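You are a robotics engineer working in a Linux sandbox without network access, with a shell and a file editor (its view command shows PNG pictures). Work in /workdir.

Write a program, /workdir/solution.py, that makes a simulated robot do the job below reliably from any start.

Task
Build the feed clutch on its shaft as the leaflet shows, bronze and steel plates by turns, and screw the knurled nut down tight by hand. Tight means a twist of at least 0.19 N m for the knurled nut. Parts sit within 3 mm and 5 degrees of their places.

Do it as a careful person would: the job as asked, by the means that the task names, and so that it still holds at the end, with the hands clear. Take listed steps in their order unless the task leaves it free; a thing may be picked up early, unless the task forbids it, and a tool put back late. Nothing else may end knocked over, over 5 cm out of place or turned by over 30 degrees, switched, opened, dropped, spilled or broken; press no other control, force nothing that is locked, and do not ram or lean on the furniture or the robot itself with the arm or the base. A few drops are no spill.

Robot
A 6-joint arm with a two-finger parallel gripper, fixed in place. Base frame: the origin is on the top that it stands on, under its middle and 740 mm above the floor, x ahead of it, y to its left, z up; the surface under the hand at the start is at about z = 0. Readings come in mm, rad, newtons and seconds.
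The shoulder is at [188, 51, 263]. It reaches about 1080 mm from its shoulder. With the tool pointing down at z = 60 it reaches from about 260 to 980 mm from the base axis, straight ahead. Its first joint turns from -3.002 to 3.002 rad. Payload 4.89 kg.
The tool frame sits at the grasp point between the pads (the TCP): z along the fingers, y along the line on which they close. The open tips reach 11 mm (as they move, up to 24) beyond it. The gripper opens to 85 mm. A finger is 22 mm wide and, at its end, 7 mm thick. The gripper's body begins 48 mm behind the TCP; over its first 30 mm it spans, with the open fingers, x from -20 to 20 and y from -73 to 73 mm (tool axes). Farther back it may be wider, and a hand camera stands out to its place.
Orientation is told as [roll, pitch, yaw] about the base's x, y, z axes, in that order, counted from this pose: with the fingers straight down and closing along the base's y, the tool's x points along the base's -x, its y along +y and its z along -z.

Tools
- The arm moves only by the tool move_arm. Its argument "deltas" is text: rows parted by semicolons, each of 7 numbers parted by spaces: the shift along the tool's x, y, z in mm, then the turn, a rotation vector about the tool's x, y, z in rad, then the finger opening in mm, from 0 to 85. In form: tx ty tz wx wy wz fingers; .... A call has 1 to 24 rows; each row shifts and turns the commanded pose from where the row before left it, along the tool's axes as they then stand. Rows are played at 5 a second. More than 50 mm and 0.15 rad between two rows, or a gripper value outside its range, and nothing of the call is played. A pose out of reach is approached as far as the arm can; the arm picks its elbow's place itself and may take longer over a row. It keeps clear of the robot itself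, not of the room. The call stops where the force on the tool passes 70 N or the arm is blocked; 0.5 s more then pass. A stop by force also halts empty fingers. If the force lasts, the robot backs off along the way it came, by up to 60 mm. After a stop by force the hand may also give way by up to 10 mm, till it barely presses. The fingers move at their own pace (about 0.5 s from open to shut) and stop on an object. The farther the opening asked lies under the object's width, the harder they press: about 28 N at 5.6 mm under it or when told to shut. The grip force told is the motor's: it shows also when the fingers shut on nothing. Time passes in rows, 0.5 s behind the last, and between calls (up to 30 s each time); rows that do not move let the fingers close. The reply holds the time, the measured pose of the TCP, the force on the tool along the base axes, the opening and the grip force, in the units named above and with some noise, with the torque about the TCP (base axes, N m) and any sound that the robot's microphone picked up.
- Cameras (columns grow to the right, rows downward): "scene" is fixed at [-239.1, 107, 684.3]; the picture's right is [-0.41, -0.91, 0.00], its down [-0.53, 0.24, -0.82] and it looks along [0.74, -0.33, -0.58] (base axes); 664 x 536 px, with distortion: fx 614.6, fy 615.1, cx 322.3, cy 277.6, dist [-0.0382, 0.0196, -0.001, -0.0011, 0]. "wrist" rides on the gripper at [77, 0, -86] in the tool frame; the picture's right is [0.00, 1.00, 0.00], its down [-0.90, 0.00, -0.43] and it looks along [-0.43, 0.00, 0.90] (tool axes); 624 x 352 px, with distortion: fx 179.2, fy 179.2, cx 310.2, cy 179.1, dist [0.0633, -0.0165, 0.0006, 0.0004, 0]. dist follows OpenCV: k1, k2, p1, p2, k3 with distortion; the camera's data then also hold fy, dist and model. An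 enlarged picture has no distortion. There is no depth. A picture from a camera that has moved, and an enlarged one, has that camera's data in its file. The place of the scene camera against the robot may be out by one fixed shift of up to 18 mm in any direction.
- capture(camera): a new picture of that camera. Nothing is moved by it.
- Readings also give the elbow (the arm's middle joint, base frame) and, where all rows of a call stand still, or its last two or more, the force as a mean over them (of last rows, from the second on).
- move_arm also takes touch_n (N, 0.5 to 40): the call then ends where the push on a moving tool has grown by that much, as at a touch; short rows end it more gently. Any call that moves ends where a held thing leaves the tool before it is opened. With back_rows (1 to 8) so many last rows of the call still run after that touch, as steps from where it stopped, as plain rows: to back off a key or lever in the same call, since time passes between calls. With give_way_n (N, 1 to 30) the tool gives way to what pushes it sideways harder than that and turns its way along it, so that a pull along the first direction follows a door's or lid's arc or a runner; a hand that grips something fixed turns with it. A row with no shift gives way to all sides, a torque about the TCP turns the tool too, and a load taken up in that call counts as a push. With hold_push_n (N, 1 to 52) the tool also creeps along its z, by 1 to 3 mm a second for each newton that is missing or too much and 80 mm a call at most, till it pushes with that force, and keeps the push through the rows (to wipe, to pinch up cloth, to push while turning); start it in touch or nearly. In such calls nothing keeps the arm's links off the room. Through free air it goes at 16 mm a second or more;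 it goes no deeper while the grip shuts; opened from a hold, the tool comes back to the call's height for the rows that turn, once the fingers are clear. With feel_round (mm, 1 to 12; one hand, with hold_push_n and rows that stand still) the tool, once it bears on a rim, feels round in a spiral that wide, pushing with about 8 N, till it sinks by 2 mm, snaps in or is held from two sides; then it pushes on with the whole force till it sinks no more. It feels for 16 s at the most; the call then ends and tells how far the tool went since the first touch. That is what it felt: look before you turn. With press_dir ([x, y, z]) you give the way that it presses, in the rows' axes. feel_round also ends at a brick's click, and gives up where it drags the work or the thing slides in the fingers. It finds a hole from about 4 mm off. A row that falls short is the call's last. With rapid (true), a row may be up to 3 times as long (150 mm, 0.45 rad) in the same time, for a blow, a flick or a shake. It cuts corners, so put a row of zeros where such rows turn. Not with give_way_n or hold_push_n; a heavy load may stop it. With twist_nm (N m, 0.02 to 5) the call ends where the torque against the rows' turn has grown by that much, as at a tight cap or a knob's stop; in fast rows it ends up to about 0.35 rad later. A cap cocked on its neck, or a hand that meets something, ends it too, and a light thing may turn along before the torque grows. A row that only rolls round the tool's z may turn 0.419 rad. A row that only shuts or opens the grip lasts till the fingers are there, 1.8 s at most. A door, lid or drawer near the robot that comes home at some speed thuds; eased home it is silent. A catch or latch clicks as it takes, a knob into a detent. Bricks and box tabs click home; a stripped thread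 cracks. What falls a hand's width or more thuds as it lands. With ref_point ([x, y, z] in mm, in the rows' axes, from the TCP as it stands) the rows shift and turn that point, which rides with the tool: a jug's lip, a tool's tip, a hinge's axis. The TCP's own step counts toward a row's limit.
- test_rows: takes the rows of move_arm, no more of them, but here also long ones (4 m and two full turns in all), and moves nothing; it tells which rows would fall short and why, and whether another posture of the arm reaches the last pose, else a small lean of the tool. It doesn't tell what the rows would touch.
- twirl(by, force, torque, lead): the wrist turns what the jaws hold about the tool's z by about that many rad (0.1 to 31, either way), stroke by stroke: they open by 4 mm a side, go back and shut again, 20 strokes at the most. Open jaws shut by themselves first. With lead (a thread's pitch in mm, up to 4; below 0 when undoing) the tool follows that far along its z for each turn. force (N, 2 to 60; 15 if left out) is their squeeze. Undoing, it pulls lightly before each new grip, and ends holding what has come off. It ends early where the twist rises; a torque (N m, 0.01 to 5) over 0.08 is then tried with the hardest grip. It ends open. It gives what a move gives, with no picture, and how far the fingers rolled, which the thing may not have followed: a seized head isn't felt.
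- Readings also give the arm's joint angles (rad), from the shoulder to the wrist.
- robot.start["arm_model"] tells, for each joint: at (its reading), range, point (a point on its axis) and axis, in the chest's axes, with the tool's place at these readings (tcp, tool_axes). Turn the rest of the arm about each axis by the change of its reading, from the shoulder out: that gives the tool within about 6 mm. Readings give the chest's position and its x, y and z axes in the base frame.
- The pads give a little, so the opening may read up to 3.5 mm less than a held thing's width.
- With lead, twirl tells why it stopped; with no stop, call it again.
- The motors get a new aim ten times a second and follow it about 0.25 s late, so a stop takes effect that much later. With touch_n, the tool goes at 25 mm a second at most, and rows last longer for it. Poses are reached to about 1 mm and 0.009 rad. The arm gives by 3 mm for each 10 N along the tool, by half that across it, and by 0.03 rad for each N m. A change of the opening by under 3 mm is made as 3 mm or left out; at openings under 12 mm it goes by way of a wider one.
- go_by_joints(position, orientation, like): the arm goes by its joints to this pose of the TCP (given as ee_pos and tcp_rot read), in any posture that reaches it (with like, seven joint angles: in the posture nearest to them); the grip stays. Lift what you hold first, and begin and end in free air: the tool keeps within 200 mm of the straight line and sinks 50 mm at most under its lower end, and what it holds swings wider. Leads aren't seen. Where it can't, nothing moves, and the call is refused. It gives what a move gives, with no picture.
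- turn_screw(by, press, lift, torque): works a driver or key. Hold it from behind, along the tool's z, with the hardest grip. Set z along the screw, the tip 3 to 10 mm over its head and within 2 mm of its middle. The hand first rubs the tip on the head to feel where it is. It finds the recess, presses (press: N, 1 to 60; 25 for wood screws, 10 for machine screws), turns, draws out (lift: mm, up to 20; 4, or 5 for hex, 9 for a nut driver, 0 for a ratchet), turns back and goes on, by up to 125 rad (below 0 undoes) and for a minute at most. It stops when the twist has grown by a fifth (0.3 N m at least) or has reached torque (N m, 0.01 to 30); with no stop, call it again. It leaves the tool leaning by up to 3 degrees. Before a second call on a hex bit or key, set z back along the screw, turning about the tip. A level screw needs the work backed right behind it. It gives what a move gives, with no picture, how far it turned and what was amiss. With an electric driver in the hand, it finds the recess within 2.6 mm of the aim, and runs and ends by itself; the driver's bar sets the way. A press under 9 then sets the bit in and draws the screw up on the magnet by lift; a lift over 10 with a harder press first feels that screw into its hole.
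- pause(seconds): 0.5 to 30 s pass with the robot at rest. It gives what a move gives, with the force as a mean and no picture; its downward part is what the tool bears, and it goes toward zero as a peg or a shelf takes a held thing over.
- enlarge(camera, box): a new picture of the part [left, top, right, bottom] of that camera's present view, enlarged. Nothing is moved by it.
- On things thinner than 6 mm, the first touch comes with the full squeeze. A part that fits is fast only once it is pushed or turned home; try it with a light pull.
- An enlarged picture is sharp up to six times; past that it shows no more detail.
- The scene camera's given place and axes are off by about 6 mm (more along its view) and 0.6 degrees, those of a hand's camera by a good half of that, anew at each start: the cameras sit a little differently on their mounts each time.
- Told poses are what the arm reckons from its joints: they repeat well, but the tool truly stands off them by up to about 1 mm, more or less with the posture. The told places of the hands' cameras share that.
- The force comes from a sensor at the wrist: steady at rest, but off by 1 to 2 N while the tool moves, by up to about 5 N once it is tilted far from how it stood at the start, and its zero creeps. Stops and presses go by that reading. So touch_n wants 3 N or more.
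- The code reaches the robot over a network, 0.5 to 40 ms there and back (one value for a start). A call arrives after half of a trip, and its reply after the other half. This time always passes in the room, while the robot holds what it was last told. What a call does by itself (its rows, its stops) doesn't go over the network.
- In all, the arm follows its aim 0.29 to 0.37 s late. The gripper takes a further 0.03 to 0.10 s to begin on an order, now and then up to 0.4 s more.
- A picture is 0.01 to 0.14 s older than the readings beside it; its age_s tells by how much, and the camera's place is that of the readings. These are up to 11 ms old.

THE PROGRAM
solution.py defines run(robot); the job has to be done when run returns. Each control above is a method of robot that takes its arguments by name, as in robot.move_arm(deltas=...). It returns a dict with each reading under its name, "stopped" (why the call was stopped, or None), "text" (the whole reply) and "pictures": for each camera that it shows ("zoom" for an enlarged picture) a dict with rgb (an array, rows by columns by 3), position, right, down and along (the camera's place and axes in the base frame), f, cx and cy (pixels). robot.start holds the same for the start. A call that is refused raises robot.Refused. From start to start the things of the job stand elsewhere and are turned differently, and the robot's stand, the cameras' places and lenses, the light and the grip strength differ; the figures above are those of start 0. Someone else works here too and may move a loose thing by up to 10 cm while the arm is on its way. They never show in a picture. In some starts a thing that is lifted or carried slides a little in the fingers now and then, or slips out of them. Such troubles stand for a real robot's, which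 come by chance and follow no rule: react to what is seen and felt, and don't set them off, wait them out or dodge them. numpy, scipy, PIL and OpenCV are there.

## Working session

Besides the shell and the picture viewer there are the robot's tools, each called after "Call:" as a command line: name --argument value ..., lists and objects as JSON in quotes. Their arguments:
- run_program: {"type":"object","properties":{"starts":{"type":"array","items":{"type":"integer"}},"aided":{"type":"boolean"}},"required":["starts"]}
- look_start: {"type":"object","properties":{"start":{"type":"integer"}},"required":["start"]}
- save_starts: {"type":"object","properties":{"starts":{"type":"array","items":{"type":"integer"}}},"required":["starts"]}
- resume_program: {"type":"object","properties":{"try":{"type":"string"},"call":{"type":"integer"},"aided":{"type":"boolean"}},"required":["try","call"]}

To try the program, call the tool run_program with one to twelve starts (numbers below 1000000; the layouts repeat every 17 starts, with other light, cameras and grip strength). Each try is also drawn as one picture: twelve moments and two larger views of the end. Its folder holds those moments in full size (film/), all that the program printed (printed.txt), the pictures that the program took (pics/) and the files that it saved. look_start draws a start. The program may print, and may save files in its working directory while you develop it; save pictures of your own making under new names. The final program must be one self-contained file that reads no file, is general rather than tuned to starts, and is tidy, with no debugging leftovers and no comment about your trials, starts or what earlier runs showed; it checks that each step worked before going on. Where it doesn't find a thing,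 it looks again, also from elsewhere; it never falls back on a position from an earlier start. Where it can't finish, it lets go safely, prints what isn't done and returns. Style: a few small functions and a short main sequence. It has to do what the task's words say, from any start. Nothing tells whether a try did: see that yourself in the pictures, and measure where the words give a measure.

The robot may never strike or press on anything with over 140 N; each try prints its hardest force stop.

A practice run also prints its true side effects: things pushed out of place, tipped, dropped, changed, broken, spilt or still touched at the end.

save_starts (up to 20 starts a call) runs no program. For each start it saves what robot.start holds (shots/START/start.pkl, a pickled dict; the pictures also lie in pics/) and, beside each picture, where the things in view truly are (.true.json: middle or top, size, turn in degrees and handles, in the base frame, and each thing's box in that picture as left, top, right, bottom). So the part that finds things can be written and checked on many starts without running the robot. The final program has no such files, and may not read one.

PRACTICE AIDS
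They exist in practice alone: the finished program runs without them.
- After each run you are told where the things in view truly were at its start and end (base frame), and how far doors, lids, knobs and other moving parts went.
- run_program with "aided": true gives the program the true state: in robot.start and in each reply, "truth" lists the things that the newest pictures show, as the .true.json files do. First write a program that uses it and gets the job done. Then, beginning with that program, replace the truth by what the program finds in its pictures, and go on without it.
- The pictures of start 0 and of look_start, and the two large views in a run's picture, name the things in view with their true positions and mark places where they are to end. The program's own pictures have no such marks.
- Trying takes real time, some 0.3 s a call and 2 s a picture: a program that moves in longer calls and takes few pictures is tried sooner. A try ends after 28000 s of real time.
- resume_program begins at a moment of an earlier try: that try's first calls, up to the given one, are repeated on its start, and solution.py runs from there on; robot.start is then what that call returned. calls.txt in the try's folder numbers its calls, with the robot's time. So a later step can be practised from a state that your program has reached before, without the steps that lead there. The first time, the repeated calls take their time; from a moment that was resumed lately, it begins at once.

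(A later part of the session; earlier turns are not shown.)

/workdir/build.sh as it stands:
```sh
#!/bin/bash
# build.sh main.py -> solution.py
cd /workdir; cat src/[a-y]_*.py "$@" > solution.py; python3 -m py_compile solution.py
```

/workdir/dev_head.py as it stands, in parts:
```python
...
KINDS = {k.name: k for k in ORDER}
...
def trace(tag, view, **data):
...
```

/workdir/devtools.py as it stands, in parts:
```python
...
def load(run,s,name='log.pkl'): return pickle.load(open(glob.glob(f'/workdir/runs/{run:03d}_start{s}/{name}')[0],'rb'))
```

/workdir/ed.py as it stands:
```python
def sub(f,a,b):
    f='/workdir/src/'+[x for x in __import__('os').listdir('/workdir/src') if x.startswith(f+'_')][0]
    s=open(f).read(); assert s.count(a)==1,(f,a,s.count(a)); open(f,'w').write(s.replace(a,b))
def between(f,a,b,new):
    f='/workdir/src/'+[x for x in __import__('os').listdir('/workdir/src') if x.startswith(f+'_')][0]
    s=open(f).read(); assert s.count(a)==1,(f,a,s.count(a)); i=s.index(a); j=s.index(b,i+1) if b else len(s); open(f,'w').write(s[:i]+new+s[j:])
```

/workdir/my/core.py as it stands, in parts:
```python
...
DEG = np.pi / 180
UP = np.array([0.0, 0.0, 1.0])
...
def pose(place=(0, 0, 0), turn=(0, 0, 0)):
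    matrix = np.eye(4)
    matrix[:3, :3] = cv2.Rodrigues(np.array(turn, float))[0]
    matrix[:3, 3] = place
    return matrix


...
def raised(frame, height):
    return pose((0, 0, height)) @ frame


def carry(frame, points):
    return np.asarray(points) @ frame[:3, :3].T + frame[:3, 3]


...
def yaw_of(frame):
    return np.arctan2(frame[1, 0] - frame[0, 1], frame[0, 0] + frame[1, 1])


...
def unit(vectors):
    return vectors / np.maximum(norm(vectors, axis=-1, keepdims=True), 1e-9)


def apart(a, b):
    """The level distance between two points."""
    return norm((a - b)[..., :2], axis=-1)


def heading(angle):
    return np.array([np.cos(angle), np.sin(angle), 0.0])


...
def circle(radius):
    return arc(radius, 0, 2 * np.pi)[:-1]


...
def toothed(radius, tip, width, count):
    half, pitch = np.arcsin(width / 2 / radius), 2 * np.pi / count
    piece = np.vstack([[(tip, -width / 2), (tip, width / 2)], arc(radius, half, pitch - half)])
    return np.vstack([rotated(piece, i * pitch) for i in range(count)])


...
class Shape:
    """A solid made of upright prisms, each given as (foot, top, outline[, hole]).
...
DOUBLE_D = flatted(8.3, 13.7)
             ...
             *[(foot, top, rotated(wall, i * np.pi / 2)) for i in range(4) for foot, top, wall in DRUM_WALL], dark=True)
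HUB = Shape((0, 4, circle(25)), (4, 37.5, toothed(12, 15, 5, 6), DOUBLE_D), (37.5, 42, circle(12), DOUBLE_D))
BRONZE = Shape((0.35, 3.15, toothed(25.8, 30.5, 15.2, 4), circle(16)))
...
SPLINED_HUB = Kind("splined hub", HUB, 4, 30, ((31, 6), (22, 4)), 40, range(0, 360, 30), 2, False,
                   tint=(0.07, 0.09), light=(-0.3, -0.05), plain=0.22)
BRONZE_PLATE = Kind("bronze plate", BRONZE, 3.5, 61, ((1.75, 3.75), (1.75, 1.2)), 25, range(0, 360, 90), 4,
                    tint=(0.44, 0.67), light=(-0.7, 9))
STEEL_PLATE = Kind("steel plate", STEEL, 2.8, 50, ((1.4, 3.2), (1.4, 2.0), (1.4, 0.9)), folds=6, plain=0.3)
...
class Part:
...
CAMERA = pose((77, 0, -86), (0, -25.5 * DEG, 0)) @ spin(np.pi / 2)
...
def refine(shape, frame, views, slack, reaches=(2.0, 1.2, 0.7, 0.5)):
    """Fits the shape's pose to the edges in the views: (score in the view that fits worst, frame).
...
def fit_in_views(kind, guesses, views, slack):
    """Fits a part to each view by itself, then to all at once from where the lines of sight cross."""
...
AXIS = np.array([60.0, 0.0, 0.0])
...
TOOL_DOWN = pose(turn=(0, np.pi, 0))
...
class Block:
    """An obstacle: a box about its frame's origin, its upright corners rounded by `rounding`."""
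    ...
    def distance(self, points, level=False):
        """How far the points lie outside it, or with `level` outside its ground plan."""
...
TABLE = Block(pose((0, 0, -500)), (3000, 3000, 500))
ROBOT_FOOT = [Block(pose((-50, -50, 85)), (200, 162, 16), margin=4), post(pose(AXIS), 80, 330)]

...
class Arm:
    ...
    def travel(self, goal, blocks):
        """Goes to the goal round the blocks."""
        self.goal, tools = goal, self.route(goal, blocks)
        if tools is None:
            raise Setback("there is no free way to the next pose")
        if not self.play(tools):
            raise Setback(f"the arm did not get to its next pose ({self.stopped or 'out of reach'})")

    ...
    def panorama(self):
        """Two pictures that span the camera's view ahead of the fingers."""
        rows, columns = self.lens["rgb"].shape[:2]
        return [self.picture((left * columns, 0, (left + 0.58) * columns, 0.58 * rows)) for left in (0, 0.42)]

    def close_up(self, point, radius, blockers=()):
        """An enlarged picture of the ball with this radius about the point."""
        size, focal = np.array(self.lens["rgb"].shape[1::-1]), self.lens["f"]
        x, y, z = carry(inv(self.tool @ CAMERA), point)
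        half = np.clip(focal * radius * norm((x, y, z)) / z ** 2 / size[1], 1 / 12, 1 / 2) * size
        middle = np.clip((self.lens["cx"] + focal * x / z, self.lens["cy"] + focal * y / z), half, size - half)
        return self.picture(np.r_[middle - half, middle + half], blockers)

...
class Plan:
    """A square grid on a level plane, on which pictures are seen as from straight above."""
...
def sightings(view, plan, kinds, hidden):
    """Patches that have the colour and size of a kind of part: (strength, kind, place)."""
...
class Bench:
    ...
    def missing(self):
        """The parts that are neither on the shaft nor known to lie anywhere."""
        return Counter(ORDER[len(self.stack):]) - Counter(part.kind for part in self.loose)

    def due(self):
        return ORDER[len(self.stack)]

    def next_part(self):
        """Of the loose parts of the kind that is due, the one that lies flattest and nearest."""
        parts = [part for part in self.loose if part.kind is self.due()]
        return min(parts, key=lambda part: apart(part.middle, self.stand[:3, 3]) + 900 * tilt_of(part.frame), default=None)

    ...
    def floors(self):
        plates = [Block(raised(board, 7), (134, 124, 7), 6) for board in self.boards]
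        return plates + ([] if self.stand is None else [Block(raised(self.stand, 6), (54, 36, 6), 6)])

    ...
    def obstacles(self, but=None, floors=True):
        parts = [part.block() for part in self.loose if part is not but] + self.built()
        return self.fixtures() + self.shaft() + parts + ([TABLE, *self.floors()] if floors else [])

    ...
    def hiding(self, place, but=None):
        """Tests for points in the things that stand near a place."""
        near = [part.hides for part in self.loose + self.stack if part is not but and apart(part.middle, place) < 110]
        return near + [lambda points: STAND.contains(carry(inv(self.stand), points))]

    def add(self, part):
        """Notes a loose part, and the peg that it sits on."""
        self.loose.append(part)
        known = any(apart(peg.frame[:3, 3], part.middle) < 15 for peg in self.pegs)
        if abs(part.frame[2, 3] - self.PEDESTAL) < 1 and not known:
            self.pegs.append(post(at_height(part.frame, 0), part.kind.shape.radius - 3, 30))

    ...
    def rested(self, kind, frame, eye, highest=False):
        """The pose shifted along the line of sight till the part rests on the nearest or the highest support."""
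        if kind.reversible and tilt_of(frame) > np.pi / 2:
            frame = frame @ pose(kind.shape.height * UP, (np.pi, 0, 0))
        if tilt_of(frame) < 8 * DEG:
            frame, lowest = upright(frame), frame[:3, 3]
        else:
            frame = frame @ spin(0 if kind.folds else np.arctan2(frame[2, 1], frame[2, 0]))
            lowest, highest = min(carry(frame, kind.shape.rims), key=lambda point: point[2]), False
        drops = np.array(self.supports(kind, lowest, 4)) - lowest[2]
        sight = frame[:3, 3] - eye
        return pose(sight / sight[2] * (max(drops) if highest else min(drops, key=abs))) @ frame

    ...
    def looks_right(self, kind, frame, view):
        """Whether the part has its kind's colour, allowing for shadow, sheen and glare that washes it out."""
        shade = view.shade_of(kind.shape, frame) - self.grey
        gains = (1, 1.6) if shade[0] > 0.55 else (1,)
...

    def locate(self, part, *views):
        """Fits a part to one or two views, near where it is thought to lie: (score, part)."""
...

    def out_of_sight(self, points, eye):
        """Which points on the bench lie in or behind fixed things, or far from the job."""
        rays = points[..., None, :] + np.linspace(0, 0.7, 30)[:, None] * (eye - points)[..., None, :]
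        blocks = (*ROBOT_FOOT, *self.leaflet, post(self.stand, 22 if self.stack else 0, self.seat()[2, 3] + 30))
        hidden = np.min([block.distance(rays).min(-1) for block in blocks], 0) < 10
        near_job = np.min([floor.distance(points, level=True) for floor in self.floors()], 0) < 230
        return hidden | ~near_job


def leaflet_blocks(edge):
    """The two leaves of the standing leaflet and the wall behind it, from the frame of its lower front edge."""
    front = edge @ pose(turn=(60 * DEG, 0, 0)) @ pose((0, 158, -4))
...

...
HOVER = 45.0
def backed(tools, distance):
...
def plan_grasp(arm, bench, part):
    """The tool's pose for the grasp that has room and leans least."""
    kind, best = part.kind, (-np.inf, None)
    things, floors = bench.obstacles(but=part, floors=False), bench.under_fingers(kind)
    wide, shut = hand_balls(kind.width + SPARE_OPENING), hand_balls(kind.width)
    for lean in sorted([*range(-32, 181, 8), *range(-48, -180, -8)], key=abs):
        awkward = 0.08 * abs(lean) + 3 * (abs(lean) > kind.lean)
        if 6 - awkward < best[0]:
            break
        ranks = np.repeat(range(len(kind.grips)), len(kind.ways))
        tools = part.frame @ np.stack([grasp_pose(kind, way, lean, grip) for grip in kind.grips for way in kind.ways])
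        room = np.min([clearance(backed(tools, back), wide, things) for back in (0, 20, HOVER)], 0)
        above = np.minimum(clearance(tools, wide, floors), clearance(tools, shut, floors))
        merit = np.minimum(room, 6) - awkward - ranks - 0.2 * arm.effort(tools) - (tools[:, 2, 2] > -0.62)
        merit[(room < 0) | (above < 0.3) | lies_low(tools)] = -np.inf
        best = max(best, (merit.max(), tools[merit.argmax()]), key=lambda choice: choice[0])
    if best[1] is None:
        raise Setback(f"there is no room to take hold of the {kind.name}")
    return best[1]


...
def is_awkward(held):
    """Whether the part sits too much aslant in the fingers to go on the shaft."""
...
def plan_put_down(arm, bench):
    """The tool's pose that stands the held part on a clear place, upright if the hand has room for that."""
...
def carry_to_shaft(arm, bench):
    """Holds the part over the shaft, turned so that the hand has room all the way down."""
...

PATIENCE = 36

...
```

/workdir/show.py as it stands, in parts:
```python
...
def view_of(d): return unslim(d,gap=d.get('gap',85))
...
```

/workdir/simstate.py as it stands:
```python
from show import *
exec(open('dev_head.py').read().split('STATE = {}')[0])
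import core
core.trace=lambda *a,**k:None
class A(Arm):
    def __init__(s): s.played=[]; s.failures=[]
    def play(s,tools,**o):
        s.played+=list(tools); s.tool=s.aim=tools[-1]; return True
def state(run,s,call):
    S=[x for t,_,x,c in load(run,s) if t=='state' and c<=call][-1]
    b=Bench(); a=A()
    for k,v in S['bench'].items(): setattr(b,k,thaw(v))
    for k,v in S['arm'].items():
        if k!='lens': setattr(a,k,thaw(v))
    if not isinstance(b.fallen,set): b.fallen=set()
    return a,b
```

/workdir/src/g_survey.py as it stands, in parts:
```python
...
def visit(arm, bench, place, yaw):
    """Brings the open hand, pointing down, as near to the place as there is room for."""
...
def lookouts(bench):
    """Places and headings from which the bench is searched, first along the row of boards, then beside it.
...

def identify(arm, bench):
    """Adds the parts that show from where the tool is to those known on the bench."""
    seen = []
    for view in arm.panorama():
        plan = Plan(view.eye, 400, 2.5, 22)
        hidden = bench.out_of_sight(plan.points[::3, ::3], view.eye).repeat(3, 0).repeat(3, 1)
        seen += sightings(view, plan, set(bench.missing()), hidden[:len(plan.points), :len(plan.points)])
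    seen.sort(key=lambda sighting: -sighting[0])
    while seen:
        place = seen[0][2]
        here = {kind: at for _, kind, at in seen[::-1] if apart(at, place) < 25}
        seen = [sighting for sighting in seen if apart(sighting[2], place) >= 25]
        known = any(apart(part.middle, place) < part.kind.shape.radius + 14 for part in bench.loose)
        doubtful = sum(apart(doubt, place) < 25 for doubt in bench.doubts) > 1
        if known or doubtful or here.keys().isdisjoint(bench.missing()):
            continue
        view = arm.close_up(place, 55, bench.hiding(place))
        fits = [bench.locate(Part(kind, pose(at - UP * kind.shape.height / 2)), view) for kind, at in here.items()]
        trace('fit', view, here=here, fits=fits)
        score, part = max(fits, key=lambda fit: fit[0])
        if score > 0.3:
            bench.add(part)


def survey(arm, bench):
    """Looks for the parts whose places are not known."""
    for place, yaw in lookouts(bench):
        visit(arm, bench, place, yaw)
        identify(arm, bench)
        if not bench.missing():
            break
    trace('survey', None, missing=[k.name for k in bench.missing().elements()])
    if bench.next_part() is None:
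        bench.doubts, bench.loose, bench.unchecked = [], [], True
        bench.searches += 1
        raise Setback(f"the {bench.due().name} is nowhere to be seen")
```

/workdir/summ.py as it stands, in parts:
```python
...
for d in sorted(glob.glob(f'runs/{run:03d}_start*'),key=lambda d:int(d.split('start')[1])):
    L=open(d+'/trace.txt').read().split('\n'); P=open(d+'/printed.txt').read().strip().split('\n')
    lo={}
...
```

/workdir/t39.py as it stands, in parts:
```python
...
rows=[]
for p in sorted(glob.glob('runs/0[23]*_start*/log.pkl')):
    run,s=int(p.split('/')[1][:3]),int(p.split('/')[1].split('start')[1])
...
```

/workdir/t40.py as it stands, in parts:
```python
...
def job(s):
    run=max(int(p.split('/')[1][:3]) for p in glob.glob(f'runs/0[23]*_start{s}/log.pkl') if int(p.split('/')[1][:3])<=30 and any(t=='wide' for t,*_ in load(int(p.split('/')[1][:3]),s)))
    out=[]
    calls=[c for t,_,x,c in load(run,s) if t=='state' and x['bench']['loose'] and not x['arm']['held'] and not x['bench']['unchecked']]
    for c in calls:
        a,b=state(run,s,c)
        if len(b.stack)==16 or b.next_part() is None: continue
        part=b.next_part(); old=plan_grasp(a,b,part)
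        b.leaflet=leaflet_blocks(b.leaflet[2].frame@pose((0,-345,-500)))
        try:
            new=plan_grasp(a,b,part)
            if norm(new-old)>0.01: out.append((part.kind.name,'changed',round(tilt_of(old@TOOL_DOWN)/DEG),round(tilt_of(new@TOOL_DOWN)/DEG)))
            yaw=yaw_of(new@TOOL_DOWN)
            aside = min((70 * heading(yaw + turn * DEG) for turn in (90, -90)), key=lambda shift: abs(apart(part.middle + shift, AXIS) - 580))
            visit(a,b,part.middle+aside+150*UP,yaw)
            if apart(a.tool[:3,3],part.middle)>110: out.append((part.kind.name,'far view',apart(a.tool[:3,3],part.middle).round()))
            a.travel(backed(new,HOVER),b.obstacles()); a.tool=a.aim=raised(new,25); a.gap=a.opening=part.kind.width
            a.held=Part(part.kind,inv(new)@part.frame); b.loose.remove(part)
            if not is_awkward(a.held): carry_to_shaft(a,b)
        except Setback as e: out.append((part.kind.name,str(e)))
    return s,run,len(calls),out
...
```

```bash
cd /workdir && cat > t41.py <<'E'
from simstate import *
import glob
from multiprocessing import Pool
def job(p):
    rows=[]
    run,s=int(p.split('/')[1][:3]),int(p.split('/')[1].split('start')[1])
    A=load(run,s); L=[e for e in A if e[0] in('far','near')]
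    for f,n in zip(L,L[1:]):
        k=KINDS[n[2]['part'][0]]
        if f[0]=='far' and n[0]=='near' and n[2]['score']>0.28 and k.shape.height<6:
            part=Part(k,f[2]['part'][1]); m=part.middle
            ang=np.arccos(unit(f[1]['camera'][:3,3]-m)@unit(n[1]['camera'][:3,3]-m))/DEG
            V=[view_of(n[1]),view_of(f[1])]
            sc,fr=fit_in_views(k,[part.frame],V,(9,9,9,1e-4,1e-4,0.3))
            rows.append((k.name,run,s,n[3],round(ang,1),fr[2,3].round(1),n[2]['part'][1][2,3].round()))
    return rows
with Pool(2) as P: rows=sum(P.map(job,sorted(glob.glob('runs/03[03]_start*/log.pkl'))),[])
for k in KINDS:
    r=[x for x in rows if x[0]==k]
    if r:
        print(k,len(r),np.percentile([x[5] for x in r],[0,5,25,50,75,100]))
        for x in r:
            if x[5]<21: print('    ',*x[1:])
E
time python3 t41.py
```

```text
thrust ring 19 [14.9  18.32 20.2  21.9  23.   23.5 ]
     30 11 70 12.8 20.8 24.0
     30 16 91 24.2 14.9 14.0
     30 9 67 12.8 20.9 24.0
     33 20 72 11.6 19.5 24.0
     33 22 69 7.9 19.6 24.0
     33 23 74 10.3 19.4 24.0
     33 27 76 6.9 18.7 14.0
bronze plate 87 [22.9  23.23 23.5  23.7  23.8  24.2 ]
steel plate 85 [ 0.4 13.9 23.8 24.2 24.4 25.1]
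     30 11 317 18.3 14.0 14.0
     30 12 277 18.7 13.6 14.0
     30 14 269 18.4 13.9 14.0
     30 14 292 18.1 13.9 14.0
     30 15 194 11.7 14.1 14.0
     30 4 255 17.7 14.1 14.0
     33 17 252 18.6 13.8 14.0
     33 18 221 18.6 14.1 14.0
     33 18 273 18.7 14.0 14.0
     33 19 306 19.1 13.9 14.0
     33 20 306 17.6 13.6 14.0
     33 21 273 18.4 14.6 14.0
     33 22 261 18.0 14.4 14.0
     33 22 294 18.6 0.4 0.0
     33 23 263 19.0 14.1 14.0
     33 30 261 11.9 14.1 14.0
spring collar 17 [22.   22.56 22.8  23.4  23.8  24.3 ]
real	0m36.668s
user	1m8.751s
sys	0m0.457s
```

```bash
cd /workdir && python3 - <<'E'
from ed import *
sub('b','HUB = Shape((0, 4, circle(25)), (4, 37.5, toothed(12, 15, 5, 6), DOUBLE_D), (37.5, 42, circle(12), DOUBLE_D))',
 'HUB = Shape((0, 4, circle(25), DOUBLE_D), (4, 37.5, toothed(12, 15, 5, 6), DOUBLE_D), (37.5, 42, circle(12), DOUBLE_D))')
sub('d','Block(pose((-50, -50, 85)), (200, 162, 16), margin=4)','Block(pose((-50, -52, 83.7)), (202, 164.5, 17), margin=3)')
sub('f','min(drops, key=abs))','drops[np.abs(drops - 2).argmin()])')
sub('h','for back in (0, 20, HOVER)], 0)','for back in (0, 10, 20, 30, HOVER)], 0)')
sub('j','PATIENCE = 36','PATIENCE = 60')
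sub('f','''    def add(self, part):''','''    def occupied(self, place):
        return any(apart(part.middle, place) < part.kind.shape.radius + 14 for part in self.loose)

    def add(self, part):''')
sub('f','''def out_of_sight(self, points, eye):''','''def out_of_sight(self, points, eye, margin=10):''')
sub('f','''for block in blocks], 0) < 10''','''for block in blocks], 0) < margin''')
between('g','def identify(arm, bench):','    trace(\'survey\'','''def identify(arm, bench):
    """Yields the missing parts that show from where the tool is: (score, part)."""
    seen = []
    for view in arm.panorama():
        plan = Plan(view.eye, 400, 2.5, 22)
        hidden = bench.out_of_sight(plan.points[::3, ::3], view.eye).repeat(3, 0).repeat(3, 1)
        seen += sightings(view, plan, set(bench.missing()), hidden[:len(plan.points), :len(plan.points)])
    seen.sort(key=lambda sighting: -sighting[0])
    while seen:
        place = seen[0][2]
        here = {kind: at for _, kind, at in seen[::-1] if apart(at, place) < 25}
        seen = [sighting for sighting in seen if apart(sighting[2], place) >= 25]
        doubtful = sum(apart(doubt, place) < 25 for doubt in bench.doubts) > 1
        if bench.occupied(place) or doubtful or here.keys().isdisjoint(bench.missing()):
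            continue
        view = arm.close_up(place, 55, bench.hiding(place))
        fits = [bench.locate(Part(kind, pose(at - UP * kind.shape.height / 2)), view) for kind, at in here.items()]
        trace('fit', view, here=here, fits=fits)
        score, part = max(fits, key=lambda fit: fit[0])
        if score > 0.3 and not bench.out_of_sight(part.middle, view.eye, margin=0):
            yield score, part


def survey(arm, bench):
    """Looks for the parts whose places are not known. A poor fit counts only if no good one turns up."""
    here, poor = (arm.tool[:3, 3] * (1, 1, 0) + 300 * UP, yaw_of(arm.tool @ TOOL_DOWN)), []
    for place, yaw in [here] * bool(bench.fallen) + list(lookouts(bench)):
        visit(arm, bench, place, yaw)
        for score, part in identify(arm, bench):
            if score > 0.45:
                bench.add(part)
            else:
                poor.append((score, part))
        if not bench.missing():
            break
    for _, part in sorted(poor, key=lambda fit: -fit[0]):
        if part.kind in bench.missing() and not bench.occupied(part.middle):
            bench.add(part)
''')
E
cat ed.py; sed -n '/def survey/,$p' src/g_survey.py
```

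```text
def sub(f,a,b):
    f='/workdir/src/'+[x for x in __import__('os').listdir('/workdir/src') if x.startswith(f+'_')][0]
    s=open(f).read(); assert s.count(a)==1,(f,a,s.count(a)); open(f,'w').write(s.replace(a,b))
def between(f,a,b,new):
    f='/workdir/src/'+[x for x in __import__('os').listdir('/workdir/src') if x.startswith(f+'_')][0]
    s=open(f).read(); assert s.count(a)==1,(f,a,s.count(a)); i=s.index(a); j=s.index(b,i+1) if b else len(s); open(f,'w').write(s[:i]+new+s[j:])
def survey(arm, bench):
    """Looks for the parts whose places are not known. A poor fit counts only if no good one turns up."""
    here, poor = (arm.tool[:3, 3] * (1, 1, 0) + 300 * UP, yaw_of(arm.tool @ TOOL_DOWN)), []
    for place, yaw in [here] * bool(bench.fallen) + list(lookouts(bench)):
        visit(arm, bench, place, yaw)
        for score, part in identify(arm, bench):
            if score > 0.45:
                bench.add(part)
            else:
                poor.append((score, part))
        if not bench.missing():
            break
    for _, part in sorted(poor, key=lambda fit: -fit[0]):
        if part.kind in bench.missing() and not bench.occupied(part.middle):
            bench.add(part)
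    trace('survey', None, missing=[k.name for k in bench.missing().elements()])
    if bench.next_part() is None:
        bench.doubts, bench.loose, bench.unchecked = [], [], True
        bench.searches += 1
        raise Setback(f"the {bench.due().name} is nowhere to be seen")
```

```bash
cd /workdir && cat > t42.py <<'E'
from simstate import *
import glob
for run,s in ((33,27),(32,11),(33,17),(33,23),(33,25),(33,30)):
    A=load(run,s); out=[]
    for t,d,x,c in A:
        if t=='fit' and x['fits']: sc,pt=max(x['fits'],key=lambda f:f[0])
        elif t in('far','near','held'): sc,pt=x['score'],x['part']
        else: continue
        if pt[0]=='splined hub' and sc>0.28:
            v=view_of(d); n,fr=refine(HUB,pt[1],[v],(4,4,4,.1,.1,.2))
            a,b=state(run,s,c)
            out.append('%s%d %.2f>%.2f%s%s'%(t,c,sc,n,' H' if t=='fit' and b.stand is not None and b.out_of_sight(Part(SPLINED_HUB,fr).middle,v.eye,0) else '','' if b.looks_right(SPLINED_HUB,fr,v) else ' C'))
    print(run,s,'; '.join(out))
E
python3 t42.py; sed -i 's/old=plan_grasp(a,b,part)/old=[d["tool"] for t,d,x,cc in load(run,s) if t=="near" and cc>c][:1]/; s/if norm(new-old)>0.01: out.append((part.kind.name,.changed.,round(tilt_of(old@TOOL_DOWN)\/DEG)/if old and abs(tilt_of(new@TOOL_DOWN)-tilt_of(old[0]@TOOL_DOWN))>0.1: out.append((part.kind.name,"changed",round(tilt_of(old[0]@TOOL_DOWN)\/DEG)/; /far view/d' t40.py; python3 t40.py
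```

```text
33 27 fit72 0.61>0.62; far130 0.58>0.58; fit137 0.40>0.30; far139 0.35>0.29; fit146 0.34>0.26; fit163 0.34>0.32; fit169 0.29>0.29 H; fit180 0.37>0.33 H; fit195 0.39>0.36 H C; fit219 0.64>0.64
32 11 fit66 0.57>0.57; far74 0.62>0.62; near76 0.56>0.56; fit92 0.66>0.61; fit101 0.64>0.60; fit116 0.42>0.40 C; fit128 0.37>0.35 C; fit187 0.63>0.62; far236 0.69>0.64; near238 0.59>0.56; far248 0.59>0.59; near250 0.56>0.57; held256 0.58>0.57
33 17 fit59 0.66>0.68; far104 0.55>0.55; near106 0.55>0.56; held112 0.60>0.60
33 23 fit70 0.51>0.51; far108 0.53>0.53; near110 0.53>0.55; held116 0.53>0.52
33 25 fit55 0.51>0.48; far103 0.55>0.55; near105 0.50>0.54; held112 0.60>0.59
33 30 fit53 0.54>0.54; far101 0.57>0.57; near103 0.56>0.56; held109 0.62>0.62
(0, 28, 17, [])
(1, 29, 17, [])
(2, 29, 17, [])
(3, 29, 11, [])
(4, 30, 20, [('clutch spring', 'changed', 48, 56), ('clutch spring', 'changed', 40, 56)])
(5, 29, 2, [])
(6, 29, 2, [])
(7, 30, 18, [])
(8, 29, 10, [])
(9, 30, 18, [])
(10, 29, 11, [])
(11, 30, 21, [('splined hub', 'changed', 16, 8)])
(12, 30, 20, [('clutch spring', 'changed', 42, 33), ('knurled nut', 'changed', 14, 25)])
(13, 29, 17, [])
(14, 30, 19, [('clutch spring', 'changed', 25, 32)])
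(15, 30, 18, [])
(16, 30, 18, [])
```

```bash
cd /workdir && for d in runs/0{26,27,28,29,30,33}_*; do grep -B2 -A12 -m1 "has moved\|no longer where" $d/trace.txt | grep "far\|setback" | head -3 | sed 's/  */ /g' | awk -v d=$d '{printf "%s | ", $0} END {if (NR) print d}' | sed 's/score=//g; s/part=//g; s/yaw [-0-9.]* tilt//g; s/setback why=the//' | cut -c1-230; done
```

```text
385 far 0.11 spring collar [184.1 171.7 0. ]  0.0 | 385  spring collar is no longer where it was seen | 395 far 0.10 spring collar [185.1 172. 0. ]  0.0 | runs/028_start4
181 far 0.40 splined hub [ 103.7 -360.6 19.7]  52.0 | 183  splined hub has moved | 215 far 0.38 splined hub [ 108.2 -241.1 17.9]  45.8 | runs/028_start8
103 far 0.64 splined hub [-71.9 317. 0. ]  0.0 | 105  splined hub has moved | 116 far 0.30 splined hub [ 700.3 -105.4 43. ]  174.1 | runs/029_start15
335 far 0.61 clutch spring [ 121.5 -228.6 0. ]  0.0 | 337  clutch spring has moved | 374 setback why=the clutch spring is nowhere to be seen | runs/029_start4
83 far 0.58 clutch drum [ 658.5 -313.6 14. ]  0.0 | 85  clutch drum has moved | 98 far 0.62 clutch drum [ 700.5 -360. 14. ]  0.0 | runs/029_start5
86 far 0.57 clutch drum [ 838.4 -531.5 0. ]  0.0 | 88  clutch drum has moved | 126 setback why=the clutch drum is nowhere to be seen | runs/029_start6
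250 far 0.78 bronze plate [ 933.8 -302.1 24. ]  0.0 | 252  bronze plate has moved | 292 far 0.76 bronze plate [ 934.8 -211.9 24. ]  0.0 | runs/029_start8
85 far 0.56 clutch drum [1039.7 -250.7 0. ]  0.0 | 87  clutch drum has moved | 127 setback why=the clutch drum is nowhere to be seen | runs/029_start9
339 far 0.73 pressure plate [ 285.5 -444.3 14. ]  0.0 | 341  pressure plate has moved | 348 far 0.68 pressure plate [ 196.9 -414.7 14. ]  0.0 | runs/030_start7
88 far 0.62 clutch drum [ 947. -396.9 0. ]  0.0 | 90  clutch drum has moved | 107 far 0.55 clutch drum [ 913.9 -486.7 0. ]  0.0 | runs/033_start19
104 far 0.58 splined hub [ 557. -390. 0.]  0.0 | 106  splined hub has moved | 121 far 0.56 splined hub [ 465.6 -390.2 0. ]  0.0 | runs/033_start21
360 far 0.85 knurled nut [ 263.9 -442.8 7. ]  26.3 | 362  knurled nut has moved | 369 far 0.85 knurled nut [ 223.8 -501.3 0. ]  0.0 | runs/033_start23
130 far 0.58 splined hub [ 995.8 -341.7 0. ]  0.0 | 132  splined hub has moved | 139 far 0.35 splined hub [ 30.8 -423.5 43.3]  171.9 | runs/033_start27
```

```bash
cd /workdir && cat > t43.py <<'E'
from simstate import *
import glob,time
from multiprocessing import Pool
def job(s):
    run,s=max((int(p.split('/')[1][:3]),int(p.split('/')[1].split('start')[1])) for p in glob.glob('runs/0[23]*_start*/log.pkl') if int(p.split('/')[1].split('start')[1])%17==s and int(p.split('/')[1][:3]) in (28,29,30,33) and 'built' in open(p.replace('log.pkl','printed.txt')).read())
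    rng=np.random.default_rng(s); out=[]; seen=set()
    calls=[c for t,_,x,c in load(run,s) if t=='state' and x['bench']['loose'] and not x['arm']['held'] and not x['bench']['unchecked']]
    for c in calls:
        a,b=state(run,s,c)
        if len(b.stack)==16 or b.next_part() is None or len(b.stack) in seen: continue
        seen.add(len(b.stack))
        for i in range(3 if b.due() in (BRONZE_PLATE,STEEL_PLATE) else 8):
            a,b=state(run,s,c)
            if run<=30: b.leaflet=leaflet_blocks(b.leaflet[2].frame@pose((0,-345,-500)))
            part=b.next_part(); r=part.kind.shape.radius
            for _ in range(100):
                p=part.middle+rng.uniform(55,100)*heading(rng.uniform(0,7))
                g=[f.distance(p,level=True) for f in b.floors()]
                if any(abs(x)<r for x in g[:2]) or g[2]<r+3: continue
                p[2]=14 if min(g)<0 else 0
                if min(k.distance(p+UP*z) for z in (3,part.kind.shape.height) for k in b.obstacles(but=part,floors=False))>r+3: break
            else: continue
            part.frame=pose(p,(0,0,yaw_of(part.frame))); res='ok'
            under=ROBOT_FOOT[0].distance(p,level=True)
            try:
                new=plan_grasp(a,b,part); yaw=yaw_of(new@TOOL_DOWN)
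                aside = min((70 * heading(yaw + turn * DEG) for turn in (90, -90)), key=lambda shift: abs(apart(part.middle + shift, AXIS) - 580))
                visit(a,b,part.middle+aside+150*UP,yaw)
                if b.out_of_sight(part.middle,carry(a.tool,CAMERA[:3,3]),0): res='far hidden'
                a.travel(backed(new,HOVER),b.obstacles()); a.tool=a.aim=raised(new,25); a.gap=a.opening=part.kind.width
                a.held=Part(part.kind,inv(new)@part.frame); b.loose.remove(part)
                if not is_awkward(a.held): carry_to_shaft(a,b)
                else: a.travel(raised(plan_put_down(a,b),20),b.obstacles())
            except Setback as e: res=str(e)[:24]
            out.append((s%17,part.kind.name,res,p.round().tolist(),round(float(under))))
    return out
with Pool(2) as p: R=sum(p.map(job,range(17),1),[])
print(len(R),Counter((r[1],r[2]) for r in R))
for r in R:
    if r[2]!='ok': print(r)
E
time python3 t43.py
```

```text
1376 Counter({('bronze plate', 'ok'): 195, ('steel plate', 'ok'): 156, ('splined hub', 'ok'): 128, ('pressure plate', 'ok'): 128, ('knurled nut', 'ok'): 127, ('spring collar', 'ok'): 123, ('clutch drum', 'ok'): 122, ('clutch spring', 'ok'): 122, ('thrust ring', 'there is no room to take'): 71, ('thrust ring', 'ok'): 65, ('bronze plate', 'there is no room to take'): 57, ('steel plate', 'there is no room to take'): 48, ('clutch drum', 'there is no room to take'): 14, ('splined hub', 'there is no room to take'): 8, ('spring collar', 'there is no room to take'): 5, ('clutch spring', 'far hidden'): 4, ('clutch spring', 'there is no room to take'): 2, ('knurled nut', 'far hidden'): 1})
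(0, 'thrust ring', 'there is no room to take', [857.0, -478.0, 0.0], 749)
(0, 'steel plate', 'there is no room to take', [277.0, -111.0, 0.0], 122)
(0, 'steel plate', 'there is no room to take', [128.0, -175.0, 0.0], -27)
(0, 'bronze plate', 'there is no room to take', [978.0, -213.0, 0.0], 823)
(0, 'bronze plate', 'there is no room to take', [968.0, -180.0, 0.0], 813)
(0, 'spring collar', 'there is no room to take', [348.0, -431.0, 0.0], 287)
(1, 'thrust ring', 'there is no room to take', [885.0, -528.0, 0.0], 794)
(1, 'thrust ring', 'there is no room to take', [892.0, -521.0, 0.0], 798)
(1, 'thrust ring', 'there is no room to take', [862.0, -547.0, 0.0], 781)
(1, 'thrust ring', 'there is no room to take', [842.0, -539.0, 0.0], 759)
(1, 'thrust ring', 'there is no room to take', [843.0, -516.0, 0.0], 750)
(1, 'thrust ring', 'there is no room to take', [935.0, -468.0, 0.0], 819)
(1, 'thrust ring', 'there is no room to take', [935.0, -471.0, 0.0], 820)
(1, 'splined hub', 'there is no room to take', [1021.0, -485.0, 0.0], 907)
(1, 'splined hub', 'there is no room to take', [1047.0, -462.0, 0.0], 925)
(1, 'splined hub', 'there is no room to take', [1036.0, -404.0, 0.0], 900)
(1, 'splined hub', 'there is no room to take', [1063.0, -460.0, 0.0], 940)
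(1, 'bronze plate', 'there is no room to take', [956.0, -382.0, 0.0], 817)
(1, 'steel plate', 'there is no room to take', [116.0, -106.0, 0.0], -39)
(1, 'steel plate', 'there is no room to take', [190.0, -73.0, 0.0], 35)
(1, 'steel plate', 'there is no room to take', [247.0, -212.0, 14.0], 92)
(1, 'bronze plate', 'there is no room to take', [966.0, -220.0, 0.0], 811)
(1, 'bronze plate', 'there is no room to take', [978.0, -280.0, 0.0], 825)
(1, 'bronze plate', 'there is no room to take', [978.0, -318.0, 0.0], 829)
(1, 'spring collar', 'there is no room to take', [314.0, -386.0, 0.0], 231)
(2, 'thrust ring', 'there is no room to take', [1010.0, -307.0, 0.0], 860)
(2, 'thrust ring', 'there is no room to take', [999.0, -294.0, 0.0], 847)
(2, 'thrust ring', 'there is no room to take', [1006.0, -312.0, 0.0], 856)
(2, 'thrust ring', 'there is no room to take', [1021.0, -309.0, 0.0], 871)
(2, 'thrust ring', 'there is no room to take', [1007.0, -292.0, 0.0], 856)
(2, 'thrust ring', 'there is no room to take', [994.0, -266.0, 0.0], 840)
(2, 'bronze plate', 'there is no room to take', [974.0, -191.0, 0.0], 819)
(2, 'bronze plate', 'there is no room to take', [996.0, -218.0, 0.0], 841)
(2, 'steel plate', 'there is no room to take', [219.0, -77.0, 0.0], 64)
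(2, 'steel plate', 'there is no room to take', [188.0, -188.0, 0.0], 33)
(3, 'thrust ring', 'there is no room to take', [1016.0, -307.0, 0.0], 865)
(3, 'thrust ring', 'there is no room to take', [1011.0, -309.0, 0.0], 861)
(3, 'thrust ring', 'there is no room to take', [1043.0, -339.0, 0.0], 896)
(3, 'thrust ring', 'there is no room to take', [1008.0, -302.0, 0.0], 857)
(3, 'thrust ring', 'there is no room to take', [922.0, -413.0, 0.0], 792)
(3, 'bronze plate', 'there is no room to take', [1023.0, -242.0, 0.0], 869)
(3, 'bronze plate', 'there is no room to take', [1011.0, -216.0, 0.0], 856)
(3, 'steel plate', 'there is no room to take', [224.0, -85.0, 0.0], 69)
(3, 'steel plate', 'there is no room to take', [313.0, -53.0, 0.0], 158)
(3, 'bronze plate', 'there is no room to take', [997.0, -175.0, 0.0], 842)
(3, 'bronze plate', 'there is no room to take', [984.0, -115.0, 0.0], 829)
(4, 'thrust ring', 'there is no room to take', [949.0, -308.0, 0.0], 799)
(4, 'thrust ring', 'there is no room to take', [948.0, -313.0, 0.0], 798)
(4, 'thrust ring', 'there is no room to take', [953.0, -358.0, 0.0], 810)
(4, 'clutch drum', 'there is no room to take', [911.0, -578.0, 0.0], 838)
(4, 'steel plate', 'there is no room to take', [226.0, -202.0, 14.0], 71)
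(4, 'bronze plate', 'there is no room to take', [971.0, -274.0, 0.0], 818)
(4, 'bronze plate', 'there is no room to take', [959.0, -249.0, 0.0], 805)
(4, 'bronze plate', 'there is no room to take', [955.0, -232.0, 0.0], 800)
(4, 'steel plate', 'there is no room to take', [140.0, -74.0, 0.0], -15)
(4, 'steel plate', 'there is no room to take', [267.0, -58.0, 0.0], 112)
(4, 'steel plate', 'there is no room to take', [237.0, -214.0, 14.0], 82)
(4, 'clutch spring', 'far hidden', [72.0, -181.0, 0.0], -39)
(4, 'clutch spring', 'there is no room to take', [104.0, -171.0, 0.0], -48)
(4, 'clutch spring', 'far hidden', [125.0, -138.0, 0.0], -30)
(4, 'clutch spring', 'there is no room to take', [57.0, -162.0, 0.0], -58)
(4, 'clutch spring', 'far hidden', [69.0, -201.0, 0.0], -19)
(5, 'thrust ring', 'there is no room to take', [948.0, -362.0, 0.0], 807)
(5, 'thrust ring', 'there is no room to take', [941.0, -295.0, 0.0], 790)
(5, 'thrust ring', 'there is no room to take', [913.0, -365.0, 0.0], 772)
(5, 'thrust ring', 'there is no room to take', [934.0, -315.0, 0.0], 786)
(5, 'bronze plate', 'there is no room to take', [673.0, -273.0, 14.0], 521)
(5, 'steel plate', 'there is no room to take', [149.0, -206.0, 0.0], -6)
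(5, 'steel plate', 'there is no room to take', [51.0, -225.0, 0.0], 6)
(5, 'steel plate', 'there is no room to take', [131.0, -187.0, 0.0], -24)
(5, 'steel plate', 'there is no room to take', [147.0, -189.0, 0.0], -8)
(5, 'clutch spring', 'far hidden', [151.0, -137.0, 0.0], -4)
(6, 'thrust ring', 'there is no room to take', [911.0, -395.0, 0.0], 777)
(6, 'thrust ring', 'there is no room to take', [1010.0, -337.0, 0.0], 864)
(6, 'thrust ring', 'there is no room to take', [936.0, -390.0, 0.0], 800)
(6, 'thrust ring', 'there is no room to take', [969.0, -385.0, 0.0], 831)
(6, 'thrust ring', 'there is no room to take', [1005.0, -336.0, 0.0], 858)
(6, 'clutch drum', 'there is no room to take', [888.0, -595.0, 0.0], 824)
(6, 'clutch drum', 'there is no room to take', [919.0, -550.0, 0.0], 833)
(6, 'clutch drum', 'there is no room to take', [780.0, -549.0, 0.0], 707)
(6, 'steel plate', 'there is no room to take', [308.0, -127.0, 0.0], 153)
(6, 'bronze plate', 'there is no room to take', [988.0, -224.0, 0.0], 834)
(6, 'bronze plate', 'there is no room to take', [985.0, -229.0, 0.0], 830)
(6, 'bronze plate', 'there is no room to take', [969.0, -189.0, 0.0], 814)
(6, 'steel plate', 'there is no room to take', [210.0, -137.0, 0.0], 55)
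(6, 'steel plate', 'there is no room to take', [128.0, -195.0, 0.0], -24)
(7, 'thrust ring', 'there is no room to take', [1047.0, -348.0, 0.0], 902)
(7, 'thrust ring', 'there is no room to take', [1038.0, -415.0, 0.0], 905)
(7, 'thrust ring', 'there is no room to take', [1031.0, -299.0, 0.0], 879)
(7, 'thrust ring', 'there is no room to take', [1043.0, -323.0, 0.0], 894)
(7, 'thrust ring', 'there is no room to take', [913.0, -373.0, 14.0], 774)
(7, 'thrust ring', 'there is no room to take', [1039.0, -338.0, 0.0], 892)
(7, 'bronze plate', 'there is no room to take', [776.0, -280.0, 14.0], 624)
(7, 'bronze plate', 'there is no room to take', [1029.0, -262.0, 0.0], 876)
(7, 'bronze plate', 'there is no room to take', [1021.0, -220.0, 0.0], 866)
(7, 'bronze plate', 'there is no room to take', [1035.0, -249.0, 0.0], 881)
(7, 'steel plate', 'there is no room to take', [116.0, -283.0, 0.0], 63)
(7, 'bronze plate', 'there is no room to take', [1012.0, -144.0, 0.0], 857)
(7, 'bronze plate', 'there is no room to take', [991.0, -137.0, 0.0], 836)
(8, 'thrust ring', 'there is no room to take', [1002.0, -462.0, 0.0], 882)
(8, 'thrust ring', 'there is no room to take', [1020.0, -380.0, 0.0], 880)
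(8, 'thrust ring', 'there is no room to take', [991.0, -448.0, 0.0], 867)
(8, 'thrust ring', 'there is no room to take', [906.0, -466.0, 0.0], 791)
(8, 'thrust ring', 'there is no room to take', [1003.0, -352.0, 0.0], 858)
(8, 'clutch drum', 'there is no room to take', [1092.0, -352.0, 0.0], 947)
(8, 'clutch drum', 'there is no room to take', [1097.0, -273.0, 0.0], 944)
(8, 'clutch drum', 'there is no room to take', [1110.0, -304.0, 0.0], 959)
(8, 'bronze plate', 'there is no room to take', [1023.0, -273.0, 0.0], 870)
(8, 'bronze plate', 'there is no room to take', [1029.0, -281.0, 0.0], 876)
(8, 'steel plate', 'there is no room to take', [187.0, -129.0, 0.0], 32)
(8, 'steel plate', 'there is no room to take', [314.0, -56.0, 0.0], 159)
(8, 'bronze plate', 'there is no room to take', [987.0, -128.0, 0.0], 832)
(8, 'bronze plate', 'there is no room to take', [1029.0, -185.0, 0.0], 874)
(9, 'thrust ring', 'there is no room to take', [997.0, -397.0, 0.0], 861)
(9, 'thrust ring', 'there is no room to take', [1028.0, -325.0, 0.0], 880)
(9, 'thrust ring', 'there is no room to take', [1035.0, -322.0, 0.0], 886)
(9, 'thrust ring', 'there is no room to take', [1011.0, -302.0, 0.0], 860)
(9, 'thrust ring', 'there is no room to take', [1012.0, -406.0, 0.0], 877)
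(9, 'thrust ring', 'there is no room to take', [957.0, -403.0, 0.0], 823)
(9, 'thrust ring', 'there is no room to take', [973.0, -396.0, 0.0], 837)
(9, 'clutch drum', 'there is no room to take', [1087.0, -299.0, 0.0], 936)
(9, 'clutch drum', 'there is no room to take', [1121.0, -192.0, 0.0], 966)
(9, 'clutch drum', 'there is no room to take', [1135.0, -240.0, 0.0], 980)
(9, 'clutch drum', 'there is no room to take', [1118.0, -193.0, 0.0], 963)
(9, 'clutch drum', 'there is no room to take', [1097.0, -301.0, 0.0], 946)
(9, 'clutch drum', 'there is no room to take', [1098.0, -223.0, 0.0], 943)
(9, 'clutch drum', 'there is no room to take', [1095.0, -223.0, 0.0], 940)
(9, 'bronze plate', 'there is no room to take', [1017.0, -236.0, 0.0], 862)
(9, 'bronze plate', 'there is no room to take', [1016.0, -254.0, 0.0], 862)
(9, 'bronze plate', 'there is no room to take', [1012.0, -207.0, 0.0], 857)
(9, 'steel plate', 'there is no room to take', [330.0, -66.0, 0.0], 175)
(9, 'steel plate', 'there is no room to take', [230.0, -159.0, 0.0], 75)
(9, 'bronze plate', 'there is no room to take', [987.0, -180.0, 0.0], 832)
(9, 'bronze plate', 'there is no room to take', [987.0, -123.0, 0.0], 832)
(10, 'thrust ring', 'there is no room to take', [961.0, -299.0, 0.0], 811)
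(10, 'thrust ring', 'there is no room to take', [937.0, -398.0, 0.0], 802)
(10, 'thrust ring', 'there is no room to take', [923.0, -383.0, 0.0], 786)
(10, 'thrust ring', 'there is no room to take', [954.0, -296.0, 0.0], 803)
(10, 'thrust ring', 'there is no room to take', [896.0, -399.0, 0.0], 763)
(10, 'splined hub', 'there is no room to take', [1060.0, -400.0, 0.0], 923)
(10, 'bronze plate', 'there is no room to take', [964.0, -221.0, 0.0], 809)
(10, 'bronze plate', 'there is no room to take', [957.0, -228.0, 0.0], 802)
(10, 'bronze plate', 'there is no room to take', [961.0, -233.0, 0.0], 806)
(10, 'steel plate', 'there is no room to take', [280.0, -110.0, 0.0], 125)
(11, 'thrust ring', 'there is no room to take', [976.0, -249.0, 0.0], 821)
(11, 'bronze plate', 'there is no room to take', [965.0, -181.0, 0.0], 810)
(11, 'steel plate', 'there is no room to take', [113.0, -163.0, 0.0], -42)
(11, 'steel plate', 'there is no room to take', [109.0, -223.0, 0.0], 3)
(11, 'steel plate', 'there is no room to take', [127.0, -149.0, 0.0], -28)
(12, 'thrust ring', 'there is no room to take', [1046.0, -379.0, 0.0], 905)
(12, 'thrust ring', 'there is no room to take', [1028.0, -337.0, 0.0], 882)
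(12, 'thrust ring', 'there is no room to take', [1034.0, -324.0, 0.0], 886)
(12, 'thrust ring', 'there is no room to take', [1050.0, -364.0, 0.0], 907)
(12, 'thrust ring', 'there is no room to take', [1037.0, -368.0, 0.0], 895)
(12, 'thrust ring', 'there is no room to take', [947.0, -443.0, 0.0], 823)
(12, 'thrust ring', 'there is no room to take', [990.0, -402.0, 0.0], 855)
(12, 'bronze plate', 'there is no room to take', [782.0, -249.0, 14.0], 628)
(12, 'steel plate', 'there is no room to take', [271.0, -93.0, 0.0], 116)
(12, 'bronze plate', 'there is no room to take', [1029.0, -229.0, 0.0], 874)
(12, 'bronze plate', 'there is no room to take', [1026.0, -204.0, 0.0], 871)
(12, 'steel plate', 'there is no room to take', [169.0, -85.0, 0.0], 14)
(12, 'steel plate', 'there is no room to take', [136.0, -148.0, 0.0], -19)
(12, 'bronze plate', 'there is no room to take', [1025.0, -220.0, 0.0], 870)
(12, 'bronze plate', 'there is no room to take', [1033.0, -238.0, 0.0], 879)
(12, 'spring collar', 'there is no room to take', [345.0, -426.0, 0.0], 282)
(13, 'thrust ring', 'there is no room to take', [937.0, -431.0, 0.0], 811)
(13, 'thrust ring', 'there is no room to take', [896.0, -472.0, 0.0], 784)
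(13, 'thrust ring', 'there is no room to take', [888.0, -485.0, 0.0], 780)
(13, 'thrust ring', 'there is no room to take', [926.0, -420.0, 0.0], 798)
(13, 'bronze plate', 'there is no room to take', [582.0, -192.0, 0.0], 427)
(13, 'steel plate', 'there is no room to take', [271.0, -129.0, 0.0], 116)
(13, 'steel plate', 'there is no room to take', [268.0, -123.0, 0.0], 113)
(13, 'bronze plate', 'there is no room to take', [940.0, -276.0, 0.0], 787)
(13, 'bronze plate', 'there is no room to take', [940.0, -320.0, 0.0], 792)
(13, 'bronze plate', 'there is no room to take', [951.0, -327.0, 0.0], 804)
(13, 'steel plate', 'there is no room to take', [193.0, -118.0, 0.0], 38)
(13, 'steel plate', 'there is no room to take', [239.0, -140.0, 0.0], 84)
(13, 'steel plate', 'there is no room to take', [91.0, -199.0, 0.0], -21)
(14, 'bronze plate', 'there is no room to take', [510.0, -238.0, 0.0], 355)
(14, 'bronze plate', 'there is no room to take', [614.0, -304.0, 14.0], 467)
(14, 'steel plate', 'there is no room to take', [285.0, -161.0, 0.0], 130)
(14, 'steel plate', 'there is no room to take', [101.0, -196.0, 0.0], -24)
(14, 'steel plate', 'there is no room to take', [29.0, -250.0, 0.0], 31)
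(14, 'steel plate', 'there is no room to take', [96.0, -334.0, 14.0], 115)
(14, 'knurled nut', 'far hidden', [207.0, -559.0, 0.0], 344)
(15, 'bronze plate', 'there is no room to take', [65.0, 213.0, 0.0], 97)
(15, 'bronze plate', 'there is no room to take', [31.0, 255.0, 0.0], 140)
(15, 'steel plate', 'there is no room to take', [269.0, 27.0, 0.0], 114)
(15, 'steel plate', 'there is no room to take', [303.0, 121.0, 0.0], 148)
(15, 'steel plate', 'there is no room to take', [258.0, 33.0, 0.0], 103)
(15, 'bronze plate', 'there is no room to take', [-0.0, 271.0, 0.0], 155)
(15, 'steel plate', 'there is no room to take', [227.0, -36.0, 0.0], 72)
(15, 'steel plate', 'there is no room to take', [236.0, -61.0, 0.0], 81)
(15, 'spring collar', 'there is no room to take', [301.0, 142.0, 0.0], 149)
(15, 'spring collar', 'there is no room to take', [299.0, 97.0, 0.0], 144)
(16, 'thrust ring', 'there is no room to take', [984.0, -383.0, 0.0], 845)
(16, 'thrust ring', 'there is no room to take', [992.0, -424.0, 0.0], 862)
(16, 'thrust ring', 'there is no room to take', [911.0, -458.0, 0.0], 794)
(16, 'thrust ring', 'there is no room to take', [910.0, -457.0, 0.0], 792)
(16, 'thrust ring', 'there is no room to take', [982.0, -339.0, 0.0], 836)
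(16, 'splined hub', 'there is no room to take', [852.0, -607.0, 0.0], 799)
(16, 'splined hub', 'there is no room to take', [797.0, -579.0, 0.0], 737)
(16, 'splined hub', 'there is no room to take', [826.0, -612.0, 0.0], 778)
(16, 'bronze plate', 'there is no room to take', [998.0, -285.0, 0.0], 845)
(16, 'bronze plate', 'there is no room to take', [989.0, -342.0, 0.0], 844)
(16, 'bronze plate', 'there is no room to take', [998.0, -345.0, 0.0], 853)
(16, 'steel plate', 'there is no room to take', [182.0, -300.0, 0.0], 86)
(16, 'steel plate', 'there is no room to take', [182.0, -186.0, 0.0], 27)
(16, 'bronze plate', 'there is no room to take', [1014.0, -209.0, 0.0], 859)
(16, 'bronze plate', 'there is no room to take', [1002.0, -256.0, 0.0], 848)
real	4m19.258s
user	8m19.994s
sys	0m1.701s
```

```bash
cd /workdir && ./build.sh dev_head.py
```

```text
(no output)
```

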